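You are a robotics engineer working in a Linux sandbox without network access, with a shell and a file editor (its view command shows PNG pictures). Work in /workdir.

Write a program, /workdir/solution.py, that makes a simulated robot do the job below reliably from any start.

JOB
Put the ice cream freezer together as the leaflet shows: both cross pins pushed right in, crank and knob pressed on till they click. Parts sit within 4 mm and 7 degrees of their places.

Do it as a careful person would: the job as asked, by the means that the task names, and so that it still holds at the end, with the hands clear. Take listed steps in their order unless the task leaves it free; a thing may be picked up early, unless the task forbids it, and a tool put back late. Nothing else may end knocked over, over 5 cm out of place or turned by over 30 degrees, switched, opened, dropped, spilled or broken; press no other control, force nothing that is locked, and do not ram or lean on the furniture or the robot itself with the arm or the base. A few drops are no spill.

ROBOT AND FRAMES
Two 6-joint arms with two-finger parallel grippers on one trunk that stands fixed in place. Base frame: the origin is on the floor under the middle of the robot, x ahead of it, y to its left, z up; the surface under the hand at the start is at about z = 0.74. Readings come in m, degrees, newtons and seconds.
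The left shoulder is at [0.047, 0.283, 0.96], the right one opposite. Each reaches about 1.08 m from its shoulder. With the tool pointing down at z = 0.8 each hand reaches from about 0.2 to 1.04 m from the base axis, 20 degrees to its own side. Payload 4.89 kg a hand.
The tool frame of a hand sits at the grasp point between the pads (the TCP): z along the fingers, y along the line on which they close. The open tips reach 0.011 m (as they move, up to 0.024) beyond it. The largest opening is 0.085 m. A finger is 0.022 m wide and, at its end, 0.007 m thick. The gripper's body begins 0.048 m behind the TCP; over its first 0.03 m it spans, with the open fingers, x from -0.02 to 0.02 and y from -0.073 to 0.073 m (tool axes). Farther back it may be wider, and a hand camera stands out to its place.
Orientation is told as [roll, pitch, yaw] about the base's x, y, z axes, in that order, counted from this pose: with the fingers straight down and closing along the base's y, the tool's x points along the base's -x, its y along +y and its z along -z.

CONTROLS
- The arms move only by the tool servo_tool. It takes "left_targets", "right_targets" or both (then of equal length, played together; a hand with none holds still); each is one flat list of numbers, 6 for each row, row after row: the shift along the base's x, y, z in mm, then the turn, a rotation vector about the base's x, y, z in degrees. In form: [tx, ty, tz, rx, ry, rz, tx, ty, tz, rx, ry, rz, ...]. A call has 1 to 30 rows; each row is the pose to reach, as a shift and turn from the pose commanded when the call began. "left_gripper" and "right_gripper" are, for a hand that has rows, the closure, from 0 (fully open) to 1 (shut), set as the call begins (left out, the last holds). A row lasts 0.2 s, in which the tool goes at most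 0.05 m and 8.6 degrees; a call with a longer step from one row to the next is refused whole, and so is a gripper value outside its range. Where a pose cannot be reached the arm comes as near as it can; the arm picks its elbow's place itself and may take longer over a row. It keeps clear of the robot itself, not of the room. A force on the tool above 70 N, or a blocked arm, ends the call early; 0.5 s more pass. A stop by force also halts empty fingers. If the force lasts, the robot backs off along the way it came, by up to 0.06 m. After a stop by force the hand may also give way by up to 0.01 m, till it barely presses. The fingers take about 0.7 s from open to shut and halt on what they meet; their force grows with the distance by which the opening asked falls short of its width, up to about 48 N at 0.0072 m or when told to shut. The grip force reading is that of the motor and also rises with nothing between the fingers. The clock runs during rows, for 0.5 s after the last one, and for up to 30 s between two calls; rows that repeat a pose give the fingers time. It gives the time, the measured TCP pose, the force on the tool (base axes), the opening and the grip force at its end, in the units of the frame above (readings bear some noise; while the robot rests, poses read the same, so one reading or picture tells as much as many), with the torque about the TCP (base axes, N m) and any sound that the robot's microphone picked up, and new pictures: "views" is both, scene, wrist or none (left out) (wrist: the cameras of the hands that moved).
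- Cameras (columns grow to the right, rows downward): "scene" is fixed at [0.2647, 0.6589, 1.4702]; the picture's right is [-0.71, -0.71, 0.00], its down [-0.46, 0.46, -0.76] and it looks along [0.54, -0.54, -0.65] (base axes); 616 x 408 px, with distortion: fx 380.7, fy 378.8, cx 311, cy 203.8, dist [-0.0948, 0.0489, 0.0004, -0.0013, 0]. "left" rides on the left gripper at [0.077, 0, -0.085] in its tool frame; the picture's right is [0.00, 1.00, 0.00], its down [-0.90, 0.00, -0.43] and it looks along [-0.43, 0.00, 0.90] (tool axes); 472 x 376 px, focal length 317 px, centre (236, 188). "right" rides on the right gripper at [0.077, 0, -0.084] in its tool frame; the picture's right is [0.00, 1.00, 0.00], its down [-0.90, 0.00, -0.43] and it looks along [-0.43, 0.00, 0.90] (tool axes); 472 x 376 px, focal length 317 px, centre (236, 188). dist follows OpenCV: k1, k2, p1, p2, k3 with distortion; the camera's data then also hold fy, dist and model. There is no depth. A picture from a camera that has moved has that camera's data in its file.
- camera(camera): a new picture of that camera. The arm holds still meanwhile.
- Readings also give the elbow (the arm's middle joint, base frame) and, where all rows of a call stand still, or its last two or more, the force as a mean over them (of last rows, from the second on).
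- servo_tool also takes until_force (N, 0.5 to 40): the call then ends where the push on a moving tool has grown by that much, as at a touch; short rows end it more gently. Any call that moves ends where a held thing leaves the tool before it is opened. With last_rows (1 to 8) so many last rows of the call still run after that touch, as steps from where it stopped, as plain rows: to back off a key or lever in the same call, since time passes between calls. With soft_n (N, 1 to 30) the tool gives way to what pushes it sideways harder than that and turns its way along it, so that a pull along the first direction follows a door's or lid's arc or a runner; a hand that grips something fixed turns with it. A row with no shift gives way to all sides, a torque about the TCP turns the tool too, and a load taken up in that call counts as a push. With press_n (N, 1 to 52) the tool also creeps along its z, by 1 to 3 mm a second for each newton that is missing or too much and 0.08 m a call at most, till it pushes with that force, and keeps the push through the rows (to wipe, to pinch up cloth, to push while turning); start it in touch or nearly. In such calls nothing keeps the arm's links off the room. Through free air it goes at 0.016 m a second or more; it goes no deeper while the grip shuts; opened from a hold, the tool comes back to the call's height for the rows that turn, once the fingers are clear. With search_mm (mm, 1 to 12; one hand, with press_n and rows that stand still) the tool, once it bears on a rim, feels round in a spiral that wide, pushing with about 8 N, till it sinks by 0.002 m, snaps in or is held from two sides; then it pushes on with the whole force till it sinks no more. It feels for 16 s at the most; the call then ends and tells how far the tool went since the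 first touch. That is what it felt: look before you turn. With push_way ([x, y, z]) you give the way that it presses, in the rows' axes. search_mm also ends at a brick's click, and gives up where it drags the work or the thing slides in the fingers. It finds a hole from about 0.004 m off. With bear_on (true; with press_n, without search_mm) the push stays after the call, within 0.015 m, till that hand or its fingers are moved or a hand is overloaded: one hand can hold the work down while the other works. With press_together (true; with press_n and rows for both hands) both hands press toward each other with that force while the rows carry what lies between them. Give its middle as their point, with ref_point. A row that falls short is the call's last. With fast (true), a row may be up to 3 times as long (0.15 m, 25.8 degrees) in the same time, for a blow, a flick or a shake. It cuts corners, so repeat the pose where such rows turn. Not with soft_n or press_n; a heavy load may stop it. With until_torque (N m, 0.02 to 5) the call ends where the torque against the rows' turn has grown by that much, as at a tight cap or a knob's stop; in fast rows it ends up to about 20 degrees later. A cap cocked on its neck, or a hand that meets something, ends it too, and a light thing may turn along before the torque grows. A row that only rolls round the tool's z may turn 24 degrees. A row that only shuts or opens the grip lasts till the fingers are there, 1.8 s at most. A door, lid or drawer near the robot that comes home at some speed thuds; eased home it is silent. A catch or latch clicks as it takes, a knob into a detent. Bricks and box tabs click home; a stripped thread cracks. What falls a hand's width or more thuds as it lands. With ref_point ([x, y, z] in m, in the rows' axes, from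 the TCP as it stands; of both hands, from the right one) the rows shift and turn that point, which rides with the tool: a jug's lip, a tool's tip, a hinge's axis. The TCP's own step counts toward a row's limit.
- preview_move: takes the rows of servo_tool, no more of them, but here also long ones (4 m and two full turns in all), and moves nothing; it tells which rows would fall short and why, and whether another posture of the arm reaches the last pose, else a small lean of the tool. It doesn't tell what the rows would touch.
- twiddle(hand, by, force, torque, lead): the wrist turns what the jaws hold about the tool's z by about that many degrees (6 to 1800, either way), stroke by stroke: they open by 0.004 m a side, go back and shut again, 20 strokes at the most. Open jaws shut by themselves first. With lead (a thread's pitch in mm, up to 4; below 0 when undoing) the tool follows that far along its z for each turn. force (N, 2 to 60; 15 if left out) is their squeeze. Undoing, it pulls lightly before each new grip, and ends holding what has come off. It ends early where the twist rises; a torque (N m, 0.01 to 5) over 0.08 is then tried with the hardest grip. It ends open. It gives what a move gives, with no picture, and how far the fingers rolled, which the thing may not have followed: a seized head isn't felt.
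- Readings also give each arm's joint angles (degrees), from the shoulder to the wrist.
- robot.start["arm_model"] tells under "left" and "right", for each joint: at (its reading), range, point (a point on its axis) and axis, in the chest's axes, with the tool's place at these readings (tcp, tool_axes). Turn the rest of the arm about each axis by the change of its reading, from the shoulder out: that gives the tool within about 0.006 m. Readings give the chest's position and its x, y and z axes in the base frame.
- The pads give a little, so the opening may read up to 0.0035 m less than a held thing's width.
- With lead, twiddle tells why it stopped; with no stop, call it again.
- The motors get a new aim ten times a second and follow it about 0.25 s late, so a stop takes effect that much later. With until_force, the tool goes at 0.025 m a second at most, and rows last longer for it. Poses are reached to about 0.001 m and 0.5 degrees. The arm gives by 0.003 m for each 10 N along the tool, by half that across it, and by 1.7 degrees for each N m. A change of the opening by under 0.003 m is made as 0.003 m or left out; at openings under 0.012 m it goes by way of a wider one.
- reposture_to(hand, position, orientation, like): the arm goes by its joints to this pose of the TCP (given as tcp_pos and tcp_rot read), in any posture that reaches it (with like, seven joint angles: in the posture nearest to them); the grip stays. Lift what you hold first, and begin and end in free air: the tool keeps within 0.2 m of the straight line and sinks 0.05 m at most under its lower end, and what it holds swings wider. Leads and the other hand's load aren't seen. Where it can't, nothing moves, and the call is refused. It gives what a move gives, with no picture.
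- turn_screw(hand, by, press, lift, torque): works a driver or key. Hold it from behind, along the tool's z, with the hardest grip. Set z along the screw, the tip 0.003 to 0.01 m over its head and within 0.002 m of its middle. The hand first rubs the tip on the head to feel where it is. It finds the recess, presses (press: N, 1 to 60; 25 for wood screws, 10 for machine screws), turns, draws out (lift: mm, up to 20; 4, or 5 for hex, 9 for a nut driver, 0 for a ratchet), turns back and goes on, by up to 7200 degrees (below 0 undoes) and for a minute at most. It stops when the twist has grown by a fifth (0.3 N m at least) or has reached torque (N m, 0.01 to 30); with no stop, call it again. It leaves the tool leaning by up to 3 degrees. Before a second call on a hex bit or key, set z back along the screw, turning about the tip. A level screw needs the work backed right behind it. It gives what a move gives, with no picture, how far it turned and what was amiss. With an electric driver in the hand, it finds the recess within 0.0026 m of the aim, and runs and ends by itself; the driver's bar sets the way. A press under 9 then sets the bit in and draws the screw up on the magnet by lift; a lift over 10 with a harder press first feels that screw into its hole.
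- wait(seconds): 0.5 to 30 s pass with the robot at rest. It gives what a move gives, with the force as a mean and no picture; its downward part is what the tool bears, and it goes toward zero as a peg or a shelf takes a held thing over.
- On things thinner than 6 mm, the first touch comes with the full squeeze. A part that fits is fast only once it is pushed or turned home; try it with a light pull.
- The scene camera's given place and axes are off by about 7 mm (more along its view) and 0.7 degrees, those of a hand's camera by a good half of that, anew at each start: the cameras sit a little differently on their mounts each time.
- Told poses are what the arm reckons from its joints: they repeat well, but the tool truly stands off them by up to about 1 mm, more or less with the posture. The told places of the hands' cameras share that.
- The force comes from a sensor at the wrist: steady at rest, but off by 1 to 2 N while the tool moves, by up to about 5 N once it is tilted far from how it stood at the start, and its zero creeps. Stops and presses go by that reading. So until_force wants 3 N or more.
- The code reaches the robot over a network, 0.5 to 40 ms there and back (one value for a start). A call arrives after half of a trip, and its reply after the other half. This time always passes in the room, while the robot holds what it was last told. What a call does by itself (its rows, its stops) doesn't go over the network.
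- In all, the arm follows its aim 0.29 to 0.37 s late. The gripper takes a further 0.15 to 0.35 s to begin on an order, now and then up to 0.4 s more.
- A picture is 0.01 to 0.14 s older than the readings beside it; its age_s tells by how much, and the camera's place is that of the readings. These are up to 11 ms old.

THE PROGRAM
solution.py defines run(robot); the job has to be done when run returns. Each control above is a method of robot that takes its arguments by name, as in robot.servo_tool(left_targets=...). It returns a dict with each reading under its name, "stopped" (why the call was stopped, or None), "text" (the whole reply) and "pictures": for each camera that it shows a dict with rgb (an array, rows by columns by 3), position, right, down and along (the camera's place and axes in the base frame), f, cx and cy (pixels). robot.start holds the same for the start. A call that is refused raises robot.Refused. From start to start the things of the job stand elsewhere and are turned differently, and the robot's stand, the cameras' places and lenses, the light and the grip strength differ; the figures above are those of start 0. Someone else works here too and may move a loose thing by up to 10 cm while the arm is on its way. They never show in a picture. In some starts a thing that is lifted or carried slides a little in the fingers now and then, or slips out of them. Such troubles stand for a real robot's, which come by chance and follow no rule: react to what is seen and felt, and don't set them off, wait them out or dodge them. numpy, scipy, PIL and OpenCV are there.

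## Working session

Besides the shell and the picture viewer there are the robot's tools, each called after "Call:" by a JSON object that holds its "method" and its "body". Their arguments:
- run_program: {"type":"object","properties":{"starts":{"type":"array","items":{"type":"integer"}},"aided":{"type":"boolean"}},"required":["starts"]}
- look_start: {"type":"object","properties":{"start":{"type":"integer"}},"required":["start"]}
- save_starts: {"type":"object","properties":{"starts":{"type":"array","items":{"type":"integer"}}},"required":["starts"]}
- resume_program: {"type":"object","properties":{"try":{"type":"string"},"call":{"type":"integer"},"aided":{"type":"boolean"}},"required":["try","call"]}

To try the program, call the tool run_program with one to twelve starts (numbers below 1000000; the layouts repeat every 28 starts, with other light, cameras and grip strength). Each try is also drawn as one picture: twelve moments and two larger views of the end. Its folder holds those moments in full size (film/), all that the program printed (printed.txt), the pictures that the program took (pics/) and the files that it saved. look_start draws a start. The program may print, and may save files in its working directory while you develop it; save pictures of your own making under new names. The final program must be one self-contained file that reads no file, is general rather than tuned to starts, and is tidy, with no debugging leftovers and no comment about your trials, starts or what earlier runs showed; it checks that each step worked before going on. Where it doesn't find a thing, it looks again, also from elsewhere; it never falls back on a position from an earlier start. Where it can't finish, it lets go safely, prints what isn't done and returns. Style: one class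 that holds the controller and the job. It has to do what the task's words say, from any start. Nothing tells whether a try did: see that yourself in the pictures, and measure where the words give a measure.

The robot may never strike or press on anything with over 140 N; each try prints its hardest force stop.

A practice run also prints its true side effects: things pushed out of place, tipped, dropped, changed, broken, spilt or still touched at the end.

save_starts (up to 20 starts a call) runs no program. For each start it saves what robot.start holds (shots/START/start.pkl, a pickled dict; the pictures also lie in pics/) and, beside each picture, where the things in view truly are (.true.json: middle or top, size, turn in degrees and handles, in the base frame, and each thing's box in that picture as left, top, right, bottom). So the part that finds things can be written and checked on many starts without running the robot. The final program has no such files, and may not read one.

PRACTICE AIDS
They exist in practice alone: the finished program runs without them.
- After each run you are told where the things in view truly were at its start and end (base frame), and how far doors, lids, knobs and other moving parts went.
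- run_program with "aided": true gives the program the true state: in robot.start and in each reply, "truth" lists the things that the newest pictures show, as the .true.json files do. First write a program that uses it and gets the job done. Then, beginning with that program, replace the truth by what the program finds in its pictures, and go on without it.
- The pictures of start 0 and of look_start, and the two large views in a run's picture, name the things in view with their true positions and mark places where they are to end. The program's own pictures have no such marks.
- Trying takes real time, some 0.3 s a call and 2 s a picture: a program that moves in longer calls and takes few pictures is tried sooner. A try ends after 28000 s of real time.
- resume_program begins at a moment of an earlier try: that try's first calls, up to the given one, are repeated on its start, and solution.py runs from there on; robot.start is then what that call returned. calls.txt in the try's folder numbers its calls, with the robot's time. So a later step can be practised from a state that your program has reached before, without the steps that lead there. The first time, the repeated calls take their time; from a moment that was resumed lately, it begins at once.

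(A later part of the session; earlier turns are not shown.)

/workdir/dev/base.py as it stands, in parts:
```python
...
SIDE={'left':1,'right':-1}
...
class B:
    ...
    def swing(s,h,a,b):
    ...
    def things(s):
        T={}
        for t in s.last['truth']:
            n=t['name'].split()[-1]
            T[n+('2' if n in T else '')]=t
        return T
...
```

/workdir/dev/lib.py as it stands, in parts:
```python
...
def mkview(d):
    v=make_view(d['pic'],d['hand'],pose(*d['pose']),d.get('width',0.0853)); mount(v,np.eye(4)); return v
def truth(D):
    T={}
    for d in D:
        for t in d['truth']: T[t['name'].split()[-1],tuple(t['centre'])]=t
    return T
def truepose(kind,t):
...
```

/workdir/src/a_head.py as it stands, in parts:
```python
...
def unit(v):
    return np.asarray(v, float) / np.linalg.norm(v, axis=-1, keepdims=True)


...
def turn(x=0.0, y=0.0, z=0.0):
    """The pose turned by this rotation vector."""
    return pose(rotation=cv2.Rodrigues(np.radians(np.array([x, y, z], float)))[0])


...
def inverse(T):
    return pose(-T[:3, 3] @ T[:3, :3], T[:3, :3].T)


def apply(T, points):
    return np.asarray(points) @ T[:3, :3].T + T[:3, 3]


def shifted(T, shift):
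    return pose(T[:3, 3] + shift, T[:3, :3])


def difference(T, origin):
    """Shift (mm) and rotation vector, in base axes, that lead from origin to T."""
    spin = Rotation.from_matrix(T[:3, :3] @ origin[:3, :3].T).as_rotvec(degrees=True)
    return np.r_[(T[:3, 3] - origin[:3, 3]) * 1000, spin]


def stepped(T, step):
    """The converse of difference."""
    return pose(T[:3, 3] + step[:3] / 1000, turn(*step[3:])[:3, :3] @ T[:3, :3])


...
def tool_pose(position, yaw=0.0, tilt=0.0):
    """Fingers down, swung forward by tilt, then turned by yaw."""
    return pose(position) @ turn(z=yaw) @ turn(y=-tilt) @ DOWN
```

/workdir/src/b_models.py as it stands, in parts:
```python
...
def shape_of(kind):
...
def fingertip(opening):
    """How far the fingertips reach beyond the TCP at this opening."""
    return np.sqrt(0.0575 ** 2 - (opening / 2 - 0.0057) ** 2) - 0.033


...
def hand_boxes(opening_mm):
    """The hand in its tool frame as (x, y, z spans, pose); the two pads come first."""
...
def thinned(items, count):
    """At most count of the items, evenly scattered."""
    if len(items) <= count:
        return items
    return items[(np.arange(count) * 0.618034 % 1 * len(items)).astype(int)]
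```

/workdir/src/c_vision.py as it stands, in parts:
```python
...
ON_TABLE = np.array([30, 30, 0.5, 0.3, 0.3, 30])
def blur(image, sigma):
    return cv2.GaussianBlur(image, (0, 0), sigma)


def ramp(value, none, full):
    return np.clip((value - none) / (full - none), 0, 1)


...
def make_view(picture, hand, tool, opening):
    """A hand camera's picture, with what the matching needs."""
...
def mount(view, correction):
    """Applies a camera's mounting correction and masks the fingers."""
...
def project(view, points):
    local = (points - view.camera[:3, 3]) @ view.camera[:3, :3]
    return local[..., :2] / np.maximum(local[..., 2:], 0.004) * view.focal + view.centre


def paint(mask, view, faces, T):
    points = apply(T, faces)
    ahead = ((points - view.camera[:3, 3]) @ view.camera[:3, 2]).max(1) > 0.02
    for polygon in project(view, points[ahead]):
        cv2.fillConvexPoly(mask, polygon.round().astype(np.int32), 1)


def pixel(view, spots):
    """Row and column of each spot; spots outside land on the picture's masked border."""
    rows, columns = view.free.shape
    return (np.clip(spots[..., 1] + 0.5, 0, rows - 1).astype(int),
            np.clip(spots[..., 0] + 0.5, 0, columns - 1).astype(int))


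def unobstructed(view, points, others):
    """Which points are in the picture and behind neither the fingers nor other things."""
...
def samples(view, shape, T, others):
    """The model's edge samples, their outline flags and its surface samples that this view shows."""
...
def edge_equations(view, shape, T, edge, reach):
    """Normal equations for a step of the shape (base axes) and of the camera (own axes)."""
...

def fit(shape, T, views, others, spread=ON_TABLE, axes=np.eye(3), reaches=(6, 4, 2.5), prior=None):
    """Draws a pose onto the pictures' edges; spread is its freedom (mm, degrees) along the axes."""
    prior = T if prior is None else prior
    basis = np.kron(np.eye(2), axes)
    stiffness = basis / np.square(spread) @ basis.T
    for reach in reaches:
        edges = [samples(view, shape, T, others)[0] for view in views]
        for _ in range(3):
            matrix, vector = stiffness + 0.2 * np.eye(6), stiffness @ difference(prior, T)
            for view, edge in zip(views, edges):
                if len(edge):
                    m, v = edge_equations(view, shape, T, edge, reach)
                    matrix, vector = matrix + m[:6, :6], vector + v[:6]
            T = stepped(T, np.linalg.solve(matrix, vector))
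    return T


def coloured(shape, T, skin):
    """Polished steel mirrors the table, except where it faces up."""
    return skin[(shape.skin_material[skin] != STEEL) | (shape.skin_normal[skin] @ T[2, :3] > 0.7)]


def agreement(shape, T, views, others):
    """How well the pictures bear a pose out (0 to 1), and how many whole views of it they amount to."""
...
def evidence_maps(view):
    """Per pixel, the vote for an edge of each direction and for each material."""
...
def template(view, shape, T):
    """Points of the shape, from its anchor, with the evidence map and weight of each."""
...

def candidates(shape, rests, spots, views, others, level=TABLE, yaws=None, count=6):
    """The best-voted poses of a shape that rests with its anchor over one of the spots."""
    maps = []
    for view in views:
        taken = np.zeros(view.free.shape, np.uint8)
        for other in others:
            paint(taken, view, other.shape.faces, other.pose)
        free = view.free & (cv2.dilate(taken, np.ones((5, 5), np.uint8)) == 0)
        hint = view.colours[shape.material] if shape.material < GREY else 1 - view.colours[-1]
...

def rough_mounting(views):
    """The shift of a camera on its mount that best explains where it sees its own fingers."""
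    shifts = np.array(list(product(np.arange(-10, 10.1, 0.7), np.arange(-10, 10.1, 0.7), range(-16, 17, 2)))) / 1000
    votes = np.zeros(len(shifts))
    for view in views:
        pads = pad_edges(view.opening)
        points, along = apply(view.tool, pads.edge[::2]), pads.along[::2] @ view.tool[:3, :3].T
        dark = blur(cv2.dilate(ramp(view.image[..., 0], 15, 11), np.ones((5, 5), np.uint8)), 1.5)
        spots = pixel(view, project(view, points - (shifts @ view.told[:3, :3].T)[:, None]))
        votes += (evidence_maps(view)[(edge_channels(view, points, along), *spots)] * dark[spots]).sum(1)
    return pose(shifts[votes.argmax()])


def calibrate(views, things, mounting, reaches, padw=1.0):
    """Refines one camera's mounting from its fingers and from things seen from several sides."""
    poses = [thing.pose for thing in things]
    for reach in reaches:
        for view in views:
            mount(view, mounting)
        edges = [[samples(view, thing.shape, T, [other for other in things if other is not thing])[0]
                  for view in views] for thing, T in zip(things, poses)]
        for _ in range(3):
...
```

View /workdir/dev/v.png

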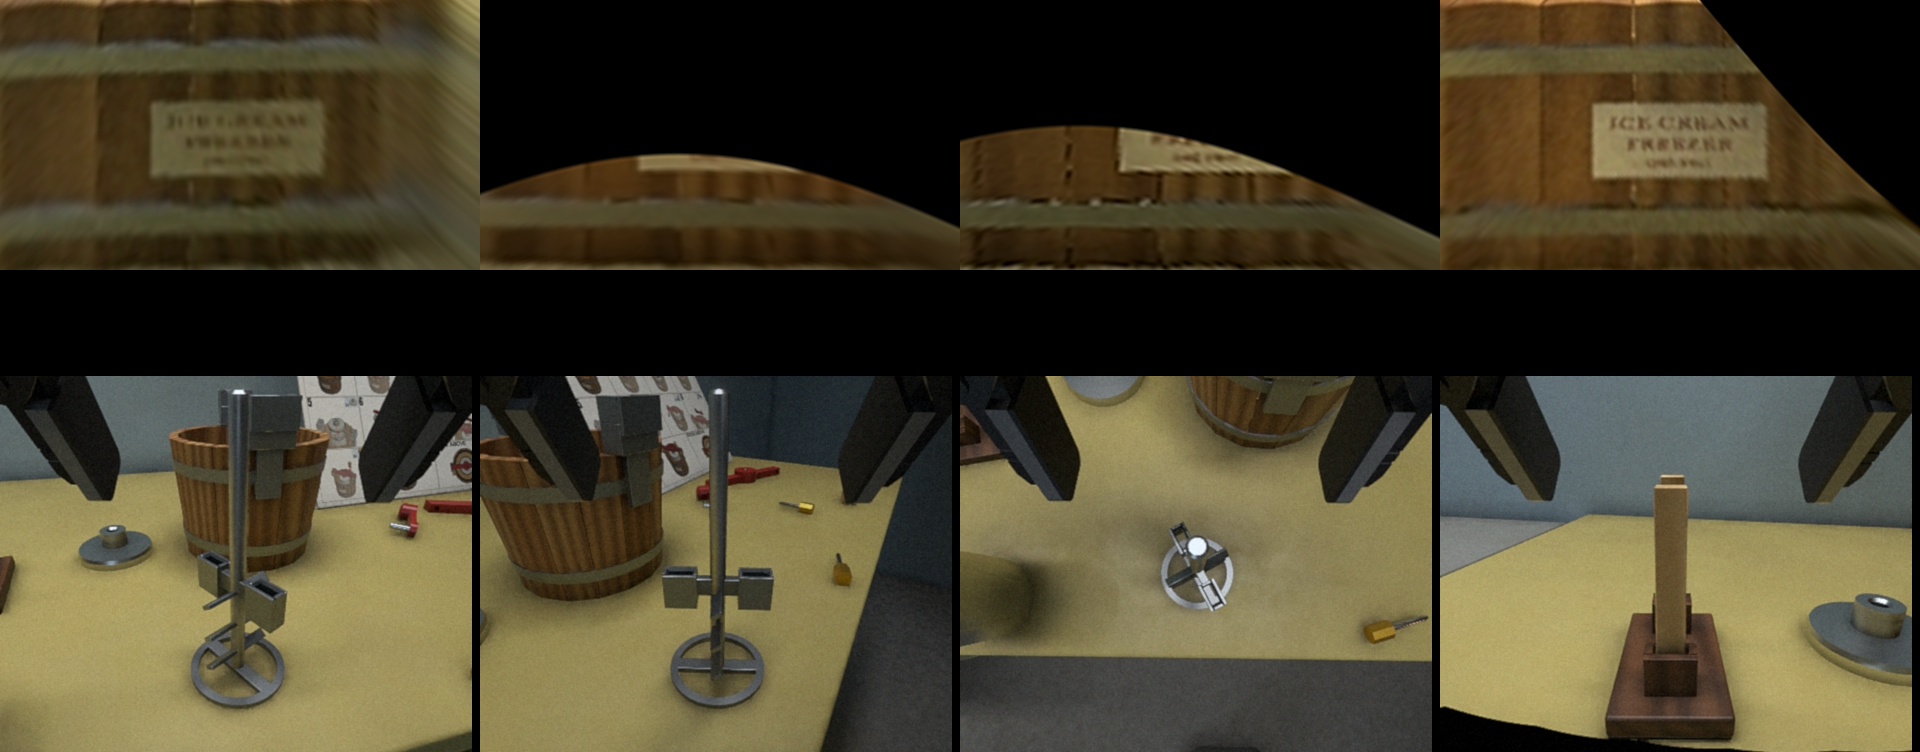

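```bash
cd /workdir/src; cat > d_plan.py <<'E'
# ---------------------------------------------------------------- arm, hand and grasps

UPPER_ARM, FOREARM = 0.425, 0.392
ROOMY = 0.025


def posture(hand, tools):
    """The arm's posture for one or many tool poses, elbow up."""
    side, across, ahead = SIDE[hand], tools[..., :3, 0], tools[..., :3, 2]
    base = np.array([0.06, 0.42 * side, 0.96])
    wrist = tools[..., :3, 3] - 0.242 * ahead - base
    heading = np.arctan2(wrist[..., 1], wrist[..., 0]) + side * np.arcsin(
        np.minimum(1, 0.134 / np.hypot(wrist[..., 0], wrist[..., 1])))
    outward = np.stack([np.cos(heading), np.sin(heading), 0 * heading], -1)
    normal = np.cross(UP, outward)
    link = unit(np.cross(ahead, normal))
    joint = wrist - 0.1 * link
    return SimpleNamespace(
        base=base, outward=outward, wrist=base + wrist, joint=base + joint,
        forearm_end=base + joint + 0.134 * side * normal,
        span=np.hypot((joint * outward).sum(-1), joint[..., 2]), swing=abs((ahead * normal).sum(-1)),
        roll=side * np.degrees(np.arctan2((np.cross(link, across) * ahead).sum(-1), -(link * across).sum(-1))))


def strain(hand, tools):
    """A cost for awkward postures; infinite where the arm does not get there."""
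    arm = posture(hand, tools)
    lean = np.degrees(np.arccos(np.clip(-tools[..., 2, 2], -1, 1)))
    cost = (lean / 30) ** 2 + 2 * ramp(arm.span, 0.78, 0.806) ** 2 + ramp(abs(arm.roll), 60, 165) ** 2
    return np.where((arm.span < 0.806) & (arm.span > 0.3) & (abs(arm.roll) < 165) & (arm.swing < 0.9), cost, np.inf)


def within_reach(hand, tool):
    """The pose, drawn toward the shoulder as far as the arm needs."""
    for _ in range(40):
        arm = posture(hand, tool)
        if arm.span < 0.81:
            break
        tool = shifted(tool, -arm.outward * (arm.span - 0.809))
    return tool


@lru_cache(None)
def hand_hull(opening_mm):
    """The hand's boxes as arrays, with their corners."""
    boxes = hand_boxes(opening_mm)
    spans = np.array([b[:3] for b in boxes]) / 1000
    frames = np.array([inverse(b[3] @ pose(span.mean(1))) for b, span in zip(boxes, spans)])
    corners = np.vstack([apply(b[3], list(product(*span))) for b, span in zip(boxes, spans)])
    return frames[:, :3, :3].reshape(-1, 3), frames[:, :3, 3].ravel(), np.ptp(spans, axis=2).ravel() / 2, corners


def hand_clearance(tool, opening, cloud):
    """The distance from the hand to the nearest point of the cloud, ROOMY at most."""
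    axes, offsets, halves, corners = hand_hull(round(opening * 1000))
    local = (cloud - tool[:3, 3]) @ tool[:3, :3]
    local = local[((local > corners.min(0) - ROOMY) & (local < corners.max(0) + ROOMY)).all(1)]
    outside = np.maximum(abs(local @ axes.T + offsets) - halves, 0).reshape(-1, 3)
    return np.sqrt(np.einsum('ij,ij->i', outside, outside).min(initial=ROOMY ** 2))


def arm_clearance(hand, tool, cloud):
    """The same for the wrist and the forearm, with the table."""
    arm = posture(hand, tool)
    along = unit(arm.forearm_end - arm.base)
    run = (arm.span ** 2 + UPPER_ARM ** 2 - FOREARM ** 2) / (2 * arm.span)
    elbow = arm.base + run * along + np.sqrt(max(0, UPPER_ARM ** 2 - run ** 2)) * unit(UP - along[2] * along)
    chain = np.array([apply(tool, [0, 0, -0.19]), arm.wrist, arm.joint, arm.forearm_end, elbow])
    radius = 0.075
    nearest = min(ROOMY, chain[:, 2].min() - radius - TABLE)
    cloud = cloud[cloud[:, 2] > chain[:, 2].min() - radius - ROOMY]
    for start, link, thickness in zip(chain, np.diff(chain, axis=0), (0.06, radius, radius, 0.06)):
        offsets = cloud - start
        offsets -= np.clip(offsets @ link / (link @ link), 0, 1)[:, None] * link
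        nearest = min(nearest, np.linalg.norm(offsets, axis=1).min(initial=1) - thickness)
    return nearest


def headroom(tools, opening):
    """The height of the hand's lowest corner over the table."""
    return (tools[..., 2, :3] @ hand_hull(round(opening * 1000))[3].T).min(-1) + tools[..., 2, 3] - TABLE


def grip_site(centre, axes, width, leans=range(-60, 61, 15), depths=(7,), at=np.eye(4), slack=22, cost=0.0, final=True):
    """Grasps on a spot of a part (mm): from above, closing at these azimuths, leaning about the closing line.

    slack is the extra opening on the way in; final says whether the part can be fitted with them.
    """
    return [SimpleNamespace(
        pose=at @ mm(*centre) @ turn(z=axis - 90) @ turn(y=lean) @ DOWN @ mm(z=depth - 1000 * fingertip(width / 1000)),
        width=width / 1000, opening=min(MAX_OPENING, (width + slack) / 1000), pivot=apply(at @ mm(*centre), np.zeros(3)),
        cost=cost + 0.3 * rank, final=final, fits=None)
        for axis, lean, (rank, depth) in product(axes, leans, enumerate(depths))]


@lru_cache(None)
def grasps_of(kind):
    round_about, ends, sides = range(0, 360, 15), (0, 180), (90, 270)
    every_lean, steep = range(-180, 180, 10), range(-50, 51, 10)
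    if kind == 'tub':
        return [grasp for stave in range(16) if stave % 8
                for grasp in grip_site((0, 0, 0), ends, 10, range(-30, 31, 10), (14,), slack=30,
                                       at=turn(z=22.5 * stave) @ mm(81.2, 0, 120) @ turn(y=4.8))]
    if kind == 'can':
        return (grip_site((0, 0, 100), round_about, 78, range(-40, 41, 10), (10,))
                + grip_site((0, 0, 85), round_about, 78, [a for a in range(-120, 121, 15) if abs(a) > 40], (10,), final=False)
                + grip_site((0, 0, -25), round_about, 78, range(-60, 61, 15), (10,), turn(x=180), final=False))
    if kind == 'dasher':
        return grip_site((0, 0, 160), round_about, 9.8, (*steep, -60, 60, -90, 90), (9,), slack=30)
    if kind == 'paddle':
        leans = (*steep, -60, 60, -90, 90)
        return [grasp for at in (mm(z=100), turn(x=180)) for grasp in
                grip_site((0, 0, -7), ends, 14, leans, (6, 2, -2, -6), at, slack=16)
                + grip_site((0, 0, -7), sides, 6, steep, (6,), at, slack=22, cost=0.5)]
    if kind == 'lid':
        return grip_site((0, 0, 25), round_about, 29.6, steep, (7, 3))
    if kind == 'frame':
        return (grip_site((0, 0, 15), (90, 270), 47.8, steep, (8, 4))
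                + grip_site((0, 0, 15), (60, 75, 105, 120, 240, 255, 285, 300), 47.8, steep, (8, 4), cost=0.4)
                + [grasp for x in (-50, 50) for grasp in
                   grip_site((x, 0, 9), sides, 21.4, steep, (5,), cost=1, final=False)])
    if kind == 'pin':
        return [grasp for rank, z in enumerate((-13, -16)) for grasp in
                grip_site((0, 0, z), range(0, 360, 45), 16.6, every_lean, (5.5, 2), slack=18, cost=0.3 * rank)]
    if kind == 'crank':
        return (grip_site((0, 0, 13), sides, 25.4, steep, (8, 4))
                + grip_site((0, 0, 13), (60, 75, 105, 120, 240, 255, 285, 300), 25.4, steep, (8, 4), cost=0.5)
                + [grasp for rank, z in enumerate((21.5, 23.5)) for grasp in
                   grip_site((0, 0, z), ends, 25.4, [a for a in every_lean if 30 <= abs(a) <= 110], (7.5, 4.5),
                             slack=16, cost=0.3 * rank, final=False)]
                + [grasp for side in (90, -90) for grasp in
                   grip_site((33, 0, 0), sides, 8.4, steep, (5,), mm(z=4.4) @ turn(x=side), cost=1, final=False)])
    if kind == 'knob':
        return grip_site((0, 0, 33), range(0, 360, 15), 28, (*steep, -60, 60, -90, 90), (7, 4), slack=20)
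    raise KeyError(kind)


def suits(grasp, shape):
    """Whether the hand gets to this grasp and closes on it without touching the part elsewhere."""
    if grasp.fits is None:
        grasp.fits = (hand_clearance(grasp.pose, grasp.width + 0.004, shape.cloud) > 0
                      and all(hand_clearance(grasp.pose @ mm(z=-back), grasp.opening, shape.cloud) > 0.002
                              for back in (0, 15, 30)))
    return grasp.fits


def line(start, end, step=0.03, angle=7.0):
    change = difference(end, start)
    count = int(max(gap(end, start) / [1000 * step, angle])) + 1
    return [stepped(start, change * k / count) for k in range(1, count + 1)]


def sweep(hand, start, end, pivot, step):
    """Poses that take the pivot (tool frame) straight across, turning the way round that the wrist allows."""
    spin = Rotation.from_matrix(end[:3, :3] @ start[:3, :3].T)
    _, _, z, w = spin.as_quat()
    short = (2 * np.degrees(np.arctan2(z, w)) + 180) % 360 - 180
    lean = Rotation.from_matrix(turn(z=-short)[:3, :3] @ spin.as_matrix()).as_rotvec(degrees=True)
    a, b = apply(start, pivot), apply(end, pivot)
    for yaw in (short, short - np.copysign(360, short)):
        count = int(max(np.linalg.norm(b - a) / step, np.hypot(yaw, np.linalg.norm(lean)) / 7)) + 1
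        poses = []
        for t in np.arange(1, count + 1) / count:
            rotation = (turn(z=yaw * t) @ turn(*lean * t) @ start)[:3, :3]
            poses.append(within_reach(hand, pose(a + (b - a) * t - rotation @ pivot, rotation)))
        arm = posture(hand, np.array([start] + poses))
        if abs(np.diff(arm.roll)).max() < 45 and abs(arm.roll[1:]).max() < 173 and arm.swing.max() < 0.94:
            return poses
    return None


E
sed -n '/def candidates/,/def search/p' c_vision.py | head -5 >/dev/null
python3 - <<'E'
s=open('/workdir/src/c_vision.py').read()
a=s.index('def fit(shape'); b=s.index('def coloured(')
s=s[:a]+'''def fit(shape, T, views, others, spread=ON_TABLE, frame=None, reaches=(6, 4, 2.5), prior=None):
    """Draws a pose onto the pictures' edges.

    spread is how far (mm, degrees) it may stray from the prior, along and about the axes of frame.
    """
    prior = T if prior is None else prior
    frame = pose(prior[:3, 3]) if frame is None else frame
    lever = np.eye(6)
    lever[:3, 3:] = np.radians(np.cross(np.eye(3), 1000 * (frame[:3, 3] - prior[:3, 3]))).T
    scaled = np.kron(np.eye(2), frame[:3, :3].T) @ lever / np.reshape(spread, (6, 1))
    stiffness = scaled.T @ scaled
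    for reach in reaches:
        edges = [samples(view, shape, T, others)[0] for view in views]
        for _ in range(3):
            matrix, vector = stiffness + 0.2 * np.eye(6), stiffness @ difference(prior, T)
            for view, edge in zip(views, edges):
                if len(edge):
                    m, v = edge_equations(view, shape, T, edge, reach)
                    matrix, vector = matrix + m[:6, :6], vector + v[:6]
            T = stepped(T, np.linalg.solve(matrix, vector))
    return T


'''+s[b:]
a=s.index('def candidates('); b=s.index('def rough_mounting(')
s=s[:a]+'''def unexplained(view, others):
    """The part of a picture that shows neither the fingers nor these things."""
    taken = np.zeros(view.free.shape, np.uint8)
    for other in others:
        paint(taken, view, other.shape.faces, other.pose)
    return view.free & (cv2.dilate(taken, np.ones((5, 5), np.uint8)) == 0)


def best_voted(shape, trials, views, masks, count, apart):
    """The likeliest distinct poses; a trial is a rotation with nearby places for the shape's anchor."""
    maps = [evidence_maps(view) * mask for view, mask in zip(views, masks)]
    found = []
    for rotation, places in trials:
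        T = pose(-rotation @ shape.anchor, rotation)
        votes = np.zeros(len(places))
        for view, evidence in zip(views, maps):
            if view.free[pixel(view, project(view, places[::7]))].any() or len(views) == 1:
                points, channels, weights = template(view, shape, shifted(T, places.mean(0)))
                votes += evidence[(channels, *pixel(view, project(view, places[:, None] + points)))] @ weights
        found.append((votes.max(), shifted(T, places[votes.argmax()])))
    best = []
    for _, T in sorted(found, key=lambda f: -f[0]):
        if len(best) < count and all(abs(apply(T, shape.corners) - apply(B, shape.corners)).max() > apart for B in best):
            best.append(T)
    return best


def search(shape, rests, spots, views, others, level=TABLE):
    """The best match, as (agreement, pose), of a shape that rests with its anchor over one of the spots."""
    masks = [unexplained(view, others) for view in views]
    hints = [view.colours[shape.material] if shape.material < GREY else 1 - view.colours[-1] for view in views]
    hints = [cv2.dilate(blur(hint * mask, 1), np.ones((7, 7), np.uint8)) - 0.4 * mask for hint, mask in zip(hints, masks)]
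    trials = []
    for rest in rests:
        places = np.c_[spots, np.full(len(spots), level + apply(rest, shape.anchor)[2])]
        places = places[sum(hint[pixel(view, project(view, places))] for view, hint in zip(views, hints)) > 0.1]
        period = shape.period if abs(rest[2, 2]) > 0.99 else 360
        rotations = [(turn(z=a) @ rest)[:3, :3] for a in np.arange(0, period or 1, np.clip(0.7 / shape.radius, 6, 15))]
        tiles = places[:, :2] // 0.1 @ [1, 100]
        trials += product(rotations, [places[tiles == tile] for tile in np.unique(tiles)])
    results = [(0.0, 0.0, None)]
    for T in best_voted(shape, trials, views, masks, 6, 0.02):
        T = fit(shape, T, views, others)
        score, amount = agreement(shape, T, views, others)
        results.append((score * amount / (amount + 0.15), score, T))
    return max(results, key=lambda r: r[0])[::2]


'''+s[b:]
s=s.replace(", reaches, padw=1.0):",", reaches):").replace(" * padw","")
open('/workdir/src/c_vision.py','w').write(s)
E
cat > e_job.py <<'E'
# ---------------------------------------------------------------- the job

ORDER = ('can', 'dasher', 'paddle 1', 'paddle 2', 'lid', 'frame', 'pin 1', 'pin 2', 'crank', 'knob')
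SURVEY = ((0.60, 0.45, 1.08, 0, 10), (0.58, 0.27, 1.04, -20, 15), (0.60, 0.08, 1.08, 0, 10),
          (0.76, 0.02, 1.05, 70, 0), (0.78, 0.45, 1.05, -75, 0))
SECOND_SURVEY = ((0.70, 0.35, 1.10, 30, 10), (0.75, 0.10, 1.08, -40, 5), (0.55, 0.0, 1.12, 20, 15),
                 (0.80, 0.30, 1.04, 110, 0), (0.65, 0.60, 1.10, -40, 5))
FOUND = 0.55
IN_HAND = np.array([3, 0.3, 3, 0.7, 5, 3])


def grid(x, y, step):
    return np.array(list(product(np.arange(*x, step), np.arange(*y, step))))


class FreezerAssembly:
    """The controller and the job. A step that goes wrong raises RuntimeError and is tried afresh."""

    def __init__(self, robot):
        self.robot = robot
        self.reading = robot.start
        self.mounting = {hand: np.eye(4) for hand in SIDE}
        self.hand = 'left'
        self.load = None
        self.in_hand = None
        self.grasp = None
        self.things = {}
        self.table = None
        self.chance = np.random.default_rng(0)

    # ---- moving

    @property
    def tool(self):
        rotation = Rotation.from_euler('xyz', self.reading[self.hand + '_tcp_rot'], degrees=True)
        return pose(self.reading[self.hand + '_tcp_pos'], rotation.as_matrix() @ DOWN[:3, :3])

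    @property
    def opening(self):
        return float(np.clip(self.reading[self.hand + '_width'], 0, MAX_OPENING))

    @property
    def force(self):
        return np.array(self.reading.get(self.hand + '_mean force', self.reading[self.hand + '_wrist_force']))

    def play(self, poses, opening=None, **options):
        """Runs the poses as rows. Returns whether a touch that was asked for ended them."""
        origin = self.tool
        while poses:
            rows = [difference(T, origin) for T in poses[:30]]
            count = next((k for k, row in enumerate(rows) if np.linalg.norm(row[3:]) > 160), len(rows))
            call = {self.hand + '_targets': np.ravel(rows[:count]).tolist(), **options}
            if opening is not None:
                call[self.hand + '_gripper'] = float(np.clip(1 - opening / MAX_OPENING, 0, 1))
            self.reading = self.robot.servo_tool(**call)
            if self.load:
                self.load.pose = self.tool @ self.in_hand
            stop = self.reading['stopped']
            if stop and 'as was asked' in stop:
                return True
            if stop and 'left the tool' in stop:
                if self.load:
                    raise RuntimeError(f'the {self.load.name} slipped out')
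            elif stop:
                raise RuntimeError(stop)
            origin, poses, opening = poses[count - 1], poses[count:], None
            if stop or any('reach' in key for key in self.reading):
                raise RuntimeError('the arm fell short')
        return False

    def go(self, target, step=0.02, **options):
        return self.play(line(self.tool, target, step) + [target], **options)

    def settle(self, target, point=(0, 0, 0)):
        """Brings a point (tool frame) exactly to where the target pose has it."""
        for _ in range(3):
            tool = self.tool
            error = apply(target, point) - apply(tool, point)
            if gap(target, tool)[1] > 0.7:
                self.go(target)
            elif np.linalg.norm(error) > 0.0003:
                self.go(shifted(tool, error))

    def set_fingers(self, opening):
        self.play([self.tool] * 4, opening)

    def others(self, *these):
        return [thing for thing in self.things.values() if thing not in these and not thing.lost]

    @staticmethod
    def cloud(things):
        return np.vstack([np.zeros((0, 3))] + [apply(thing.pose, thing.shape.cloud) for thing in things])

    def route(self, target, opening):
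        """The lowest clear way up, across and down to the target."""
        start, hand = self.tool, self.hand
        cloud = self.cloud(self.others(self.load))
        pivot = apply(self.in_hand, self.load.shape.middle) if self.load else np.zeros(3)
        step = 0.045 if not self.load else 0.015 if self.load.name == 'tub' else 0.03
        if self.load:
            tree, load = cKDTree(cloud), apply(self.in_hand, thinned(self.load.shape.cloud, 1500))

        def room(T):
            nearest = min(hand_clearance(T, opening, cloud), arm_clearance(hand, T, cloud), headroom(T, opening))
            if self.load:
                points = apply(T, load)
                nearest = min(nearest, points[:, 2].min() - TABLE, tree.query(points, distance_upper_bound=ROOMY)[0].min())
            return nearest

        ends = [(T, room(T) - 0.002) for T in (start, target)]
        heights = [apply(T, pivot)[2] for T in (start, target)]
        far = np.linalg.norm((target - start)[:2, 3]) > 0.06
        lowest = max(*heights, TABLE + 0.24 if far and not self.load else 0)
        for rise, detour in product((0, 0.02, 0.04, 0.07, 0.1, 0.14, 0.2), (False, True)):
            stops = [within_reach(hand, shifted(T, UP * (lowest + rise - z))) for T, z in zip((start, target), heights)]
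            if detour:
                middle = (stops[0] + stops[1])[:3, 3] / 2
                stops.insert(1, within_reach(hand, tool_pose(middle)))
            stops = [start, *stops, target]
            legs = [sweep(hand, a, b, pivot, step) for a, b in zip(stops, stops[1:]) if gap(a, b).max() > 0.1]
            if any(leg is None for leg in legs) or (detour and self.load and rise < 0.1):
                continue
            path = [start] + [T for leg in legs for T in leg + leg[-1:]]
            fine = [T for a, b in zip(path, path[1:]) for T in line(a, b, 0.02)]
            if all(room(T) >= min(0.015, *(max(0, least) + 0.1 * np.linalg.norm((T - end)[:3, 3]) for end, least in ends))
                   for T in fine):
                return [T for a, b in zip(path, path[1:]) for T in line(a, b, 0.048, 8.2)]
        raise RuntimeError('no clear way there')

    def travel(self, target, opening=None):
        self.play(self.route(target, max(self.opening, opening or 0)), opening)

    def park(self):
        self.travel(tool_pose((0.42, 0.6 * SIDE[self.hand], 1.12)), MAX_OPENING)

    def use(self, hand):
        if hand != self.hand:
            self.park()
            self.hand = hand

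    # ---- looking

    def look(self):
        picture = self.robot.camera(camera=self.hand)['pictures'][self.hand]
        view = make_view(picture, self.hand, self.tool, self.opening)
        mount(view, self.mounting[self.hand])
        return view

    def survey(self, stations):
        views = []
        for hand in sorted(SIDE, key=lambda name: name != self.hand):
            self.use(hand)
            for x, y, z, yaw, tilt in stations:
                self.travel(tool_pose((x, y * SIDE[hand], z), yaw * SIDE[hand], tilt), MAX_OPENING)
                views.append(self.look())
        return views

    def map_table(self, views):
        """Finds the table top: points on it, each with its distance from the edge."""
        cells = grid((0.3, 1.4), (-1, 1), 0.005)
        votes = 0
        for view in views:
            spots = pixel(view, project(view, np.c_[cells, np.full(len(cells), TABLE)]))
            votes = votes + view.free[spots] * (view.colours[-1][spots] - 0.45)
        mask = (votes > 0).reshape(-1, len(np.unique(cells[:, 1]))).astype(np.uint8)
        mask = cv2.morphologyEx(mask, cv2.MORPH_OPEN, np.ones((7, 7), np.uint8))
        outlines = cv2.findContours(mask, cv2.RETR_EXTERNAL, cv2.CHAIN_APPROX_SIMPLE)[0]
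        if not outlines:
            raise RuntimeError('the table is not in sight')
        hull = cv2.convexHull(np.vstack([o for o in outlines if len(outlines) == 1 or cv2.contourArea(o) > 400]))
        mask = cv2.fillConvexPoly(np.zeros_like(mask), hull, 1)
        inset = cv2.distanceTransform(mask, cv2.DIST_L2, 5).ravel() * 0.005
        self.table = SimpleNamespace(spots=cells[inset > 0], inset=inset[inset > 0])

    def add(self, name, T):
        kind = name.split()[0]
        self.things[name] = SimpleNamespace(name=name, kind=kind, shape=shape_of(kind), pose=T, fitted=False, lost=False)

    def recalibrate(self, views, reaches):
        parts = [thing for thing in self.things.values() if thing.kind not in ('leaflet', 'paddle')]
        for hand in SIDE:
            own = [view for view in views if view.hand == hand]
            self.mounting[hand] = calibrate(own, parts, self.mounting[hand], reaches)
            for view in own:
                mount(view, self.mounting[hand])
        for thing in parts:
            thing.pose = fit(thing.shape, thing.pose, views, self.others(thing))

    def discover(self, names, views, least):
        for name in names:
            if name in self.things:
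                continue
            shape = shape_of(name.split()[0])
            rests = shape.rests if name in ('crank', 'knob') else shape.rests[:1]
            spots = self.table.spots
            if shape.radius > 0.12:
                spots = spots[(np.round(spots / 0.005) % 2 == 0).all(1)]
            score, T = search(shape, rests, spots, views, self.others())
            if score > least:
                self.add(name, T)
            if score > least and name == 'holder':
                self.add('paddle 1', T @ mm(0, -28, 14))
                self.add('paddle 2', T @ mm(0, 28, 14))

    def take_stock(self):
        """Calibrates the cameras and finds the table and all that is on it."""
        large, small = ('tub', 'leaflet', 'can', 'lid', 'frame', 'holder', 'dasher'), ('crank', 'pin 1', 'pin 2', 'knob')
        self.hand = 'right'
        self.use('left')
        views = self.survey(SURVEY)
        for hand in SIDE:
            self.mounting[hand] = rough_mounting([view for view in views if view.hand == hand])
        self.recalibrate(views, (6, 4))
        self.map_table(views)
        self.discover(large, views, 0.45)
        self.recalibrate(views, (6, 4, 2.5))
        self.discover(small, views, FOUND)
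        if any(name not in self.things for name in large + small):
            views += self.survey(SECOND_SURVEY)
            self.discover(large + small, views, 0.4)
        self.recalibrate(views, (4, 2.5))
        missing = [name for name in large + small if name not in self.things]
        if missing:
            raise RuntimeError('not found: ' + ', '.join(missing))
        for k, y in ((1, -28), (2, 28)):
            self.things[f'paddle {k}'].pose = self.things['holder'].pose @ mm(0, y, 14)
        self.find_label(views)

    def find_label(self, views):
        """Turns the tub's model so that its -y side is the labelled one. Returns whether that is sure."""
        tub = self.things['tub']
        patch = np.array([[r * cos(a), r * sin(a), z] for a in range(-106, -73, 4)
                          for z in range(52, 82, 4) for r in [78.5 + z * 0.0843]]) / 1000
        votes = 0.0
        for view, (side, sign) in product(views, ((np.eye(4), 1), (turn(z=180), -1))):
            points = apply(tub.pose @ side, patch)
            facing = unit(view.camera[:3, 3] - points.mean(0)) @ -(tub.pose @ side)[:3, 1]
            seen = unobstructed(view, points, self.others(tub)) & (facing > 0.3)
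            votes += sign * facing * (seen * (0.6 - view.colours[OAK][pixel(view, project(view, points))])).mean()
        if votes < 0:
            tub.pose = tub.pose @ turn(z=180)
        self.note('label', votes)
        return abs(votes) > 0.1

    def note(self, *args):
        pass

E
cd ../dev; cat > t4.py <<'E'
from lib import *
exec(open('/workdir/src/e_job.py').read())
class Off(FreezerAssembly):
    def use(s,h): pass
    def survey(s,st): return s.V if st is SURVEY else (print('SECOND',list(s.things)) or [])
    def note(s,*a): print('  ',*a)
for st in map(int,sys.argv[1:]):
    D=load(f'../runs/014_start{st}/views.pkl'); TR=truth(D); t0=time.time()
    j=Off(SimpleNamespace(start={})); j.V=[mkview(d) for d in D]
    try: j.take_stock()
    except RuntimeError as e: print(e)
    o=f'start {st} {time.time()-t0:.0f}s table x {j.table.spots[:,0].min():.3f} '
    for n,t in j.things.items():
        c=apply(t.pose,t.shape.middle); e,tr=min([(np.linalg.norm((c-q['centre'])[:2])*1000,q) for (k,_),q in TR.items() if k==t.kind],default=(-1,None),key=lambda a:a[0])
        sc,am=agreement(t.shape,t.pose,j.V,j.others(t)); a=''
        if tr and t.kind in('tub','dasher','frame','crank','pin'):
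            P=truepose(t.kind,tr); a=min(gap(t.pose@S,p)[1] for p in P for S in [turn(z=z) for z in (range(0,360,t.shape.period) if t.kind!='tub' else [0])]); a=f'/{a:.1f}'
        o+=f'{n[:5]} {sc:.2f} {e:.1f}{a}|'
    print(o,flush=True)
    pickle.dump(({n:t.pose for n,t in j.things.items()},j.table,j.mounting),open(f'stock{st}.pkl','wb'))
E
export OMP_NUM_THREADS=1; python3 t4.py 0 1 2 3 4 5 > o1 2>&1 & python3 t4.py 6 7 8 9 10 11 > o2 2>&1; wait; cat o1 o2
```

```text
   label 0.7476990231215153
start 0 24s table x 0.595 tub 0.87 0.9/0.5|leafl 0.85 -1.0|can 0.88 0.7|lid 0.94 0.5|frame 0.86 0.9/0.9|holde 0.73 1.2|paddl 0.78 1.1|paddl 0.88 1.0|dashe 0.87 1.0/0.1|crank 0.61 0.5/0.6|pin 1 0.91 0.8/1.1|pin 2 0.81 0.1/0.3|knob 0.76 0.4|
   label 1.1166644249835758
start 1 28s table x 0.590 tub 0.82 1.3/0.4|leafl 0.76 -1.0|can 0.90 1.2|lid 0.98 0.9|frame 0.84 0.9/0.8|holde 0.72 1.0|paddl 0.84 1.5|paddl 0.95 0.7|dashe 0.84 1.4/0.4|crank 0.68 1.1/1.0|pin 1 0.89 1.5/0.8|pin 2 0.87 1.5/1.2|knob 0.77 1.1|
   label 1.011809567802875
start 2 25s table x 0.585 tub 0.80 0.8/0.1|leafl 0.71 17.5|can 0.87 1.5|lid 0.94 0.7|frame 0.88 1.9/0.2|holde 0.63 1.2|paddl 0.72 1.2|paddl 0.73 1.0|dashe 0.72 1.0/1.1|crank 0.76 1.2/0.4|pin 1 0.87 0.9/1.0|pin 2 0.85 1.1/0.3|knob 0.82 0.8|
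   label -0.37703403246704137
start 3 25s table x 0.635 tub 0.86 1.3/0.5|leafl 0.78 15.4|can 0.87 0.8|lid 0.90 1.3|frame 0.92 3.7/0.8|holde 0.71 1.0|paddl 0.78 1.3|paddl 0.84 1.0|dashe 0.85 1.0/0.3|crank 0.69 1.5/0.6|pin 1 0.88 1.6/0.5|pin 2 0.82 1.0/0.2|knob 0.85 1.8|
   label 0.4266720220140013
start 4 33s table x 0.590 tub 0.91 0.6/0.4|leafl 0.84 17.7|can 0.87 0.7|lid 0.90 0.8|frame 0.93 0.6/0.8|holde 0.69 1.1|paddl 0.78 0.9|paddl 0.83 1.3|dashe 0.84 0.5/0.2|crank 0.73 0.8/0.5|pin 1 0.93 0.7/0.1|pin 2 0.91 0.4/0.1|knob 0.86 0.8|
   label -0.7863480108488143
start 5 26s table x 0.590 tub 0.85 0.5/0.4|leafl 0.80 -1.0|can 0.78 0.3|lid 0.93 1.1|frame 0.86 0.2/0.7|holde 0.66 0.7|paddl 0.91 1.3|paddl 0.91 1.1|dashe 0.76 1.9/0.5|crank 0.77 0.2/0.8|pin 1 0.87 0.2/0.3|pin 2 0.80 0.5/0.3|knob 0.85 0.4|
   label 0.6950007468016156
start 6 27s table x 0.590 tub 0.84 1.5/0.6|leafl 0.86 12.8|can 0.88 1.3|lid 0.96 0.8|frame 0.79 1.7/0.3|holde 0.70 1.5|paddl 0.86 1.8|paddl 0.93 1.1|dashe 0.81 0.9/0.6|crank 0.66 1.3/0.5|pin 1 0.96 1.3/0.1|pin 2 0.89 1.1/0.3|knob 0.91 1.2|
   label 0.6084512234339872
start 7 28s table x 0.590 tub 0.88 0.6/0.1|leafl 0.92 17.0|can 0.87 0.7|lid 0.95 0.9|frame 0.96 1.7/0.3|holde 0.71 1.4|paddl 0.85 1.6|paddl 0.80 1.3|dashe 0.86 0.4/0.3|crank 0.77 1.2/0.5|pin 1 0.88 0.9/0.7|pin 2 0.85 1.9/4.0|knob 0.89 1.7|
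   label -1.0584525776991285
start 8 27s table x 0.585 tub 0.86 2.0/0.4|leafl 0.77 18.1|can 0.88 0.8|lid 0.88 1.4|frame 0.87 1.2/0.5|holde 0.74 2.4|paddl 0.92 1.7|paddl 0.95 1.8|dashe 0.88 1.0/0.3|crank 0.63 1.1/0.4|pin 1 0.91 1.1/0.4|pin 2 0.90 1.1/1.8|knob 0.84 1.8|
   label -0.8603880767018656
start 9 24s table x 0.590 tub 0.91 1.1/0.2|leafl 0.85 17.2|can 0.89 0.9|lid 0.92 0.6|frame 0.88 1.5/0.5|holde 0.71 0.6|paddl 0.87 0.5|paddl 0.88 0.9|dashe 0.88 0.9/1.2|crank 0.83 0.7/0.5|pin 1 0.94 0.7/1.2|pin 2 0.95 0.8/0.3|knob 0.88 1.0|
   label 0.529174426566943
start 10 25s table x 0.590 tub 0.88 0.5/0.5|leafl 0.99 16.2|can 0.85 0.9|lid 0.94 1.2|frame 0.89 0.8/0.8|holde 0.71 0.7|paddl 0.93 0.6|paddl 0.75 0.6|dashe 0.86 1.0/0.7|crank 0.70 1.1/0.3|pin 1 0.91 0.6/0.9|pin 2 0.81 1.1/0.6|knob 0.82 0.7|
   label 0.5331145312089273
start 11 23s table x 0.590 tub 0.86 1.3/0.2|leafl 0.88 -1.0|can 0.81 0.5|lid 0.93 0.9|frame 0.79 0.6/0.9|holde 0.64 0.7|paddl 0.79 1.2|paddl 0.87 0.4|dashe 0.75 1.7/0.5|crank 0.68 0.5/0.7|pin 1 0.86 0.7/0.4|pin 2 0.82 0.7/0.4|knob 0.80 0.4|
```

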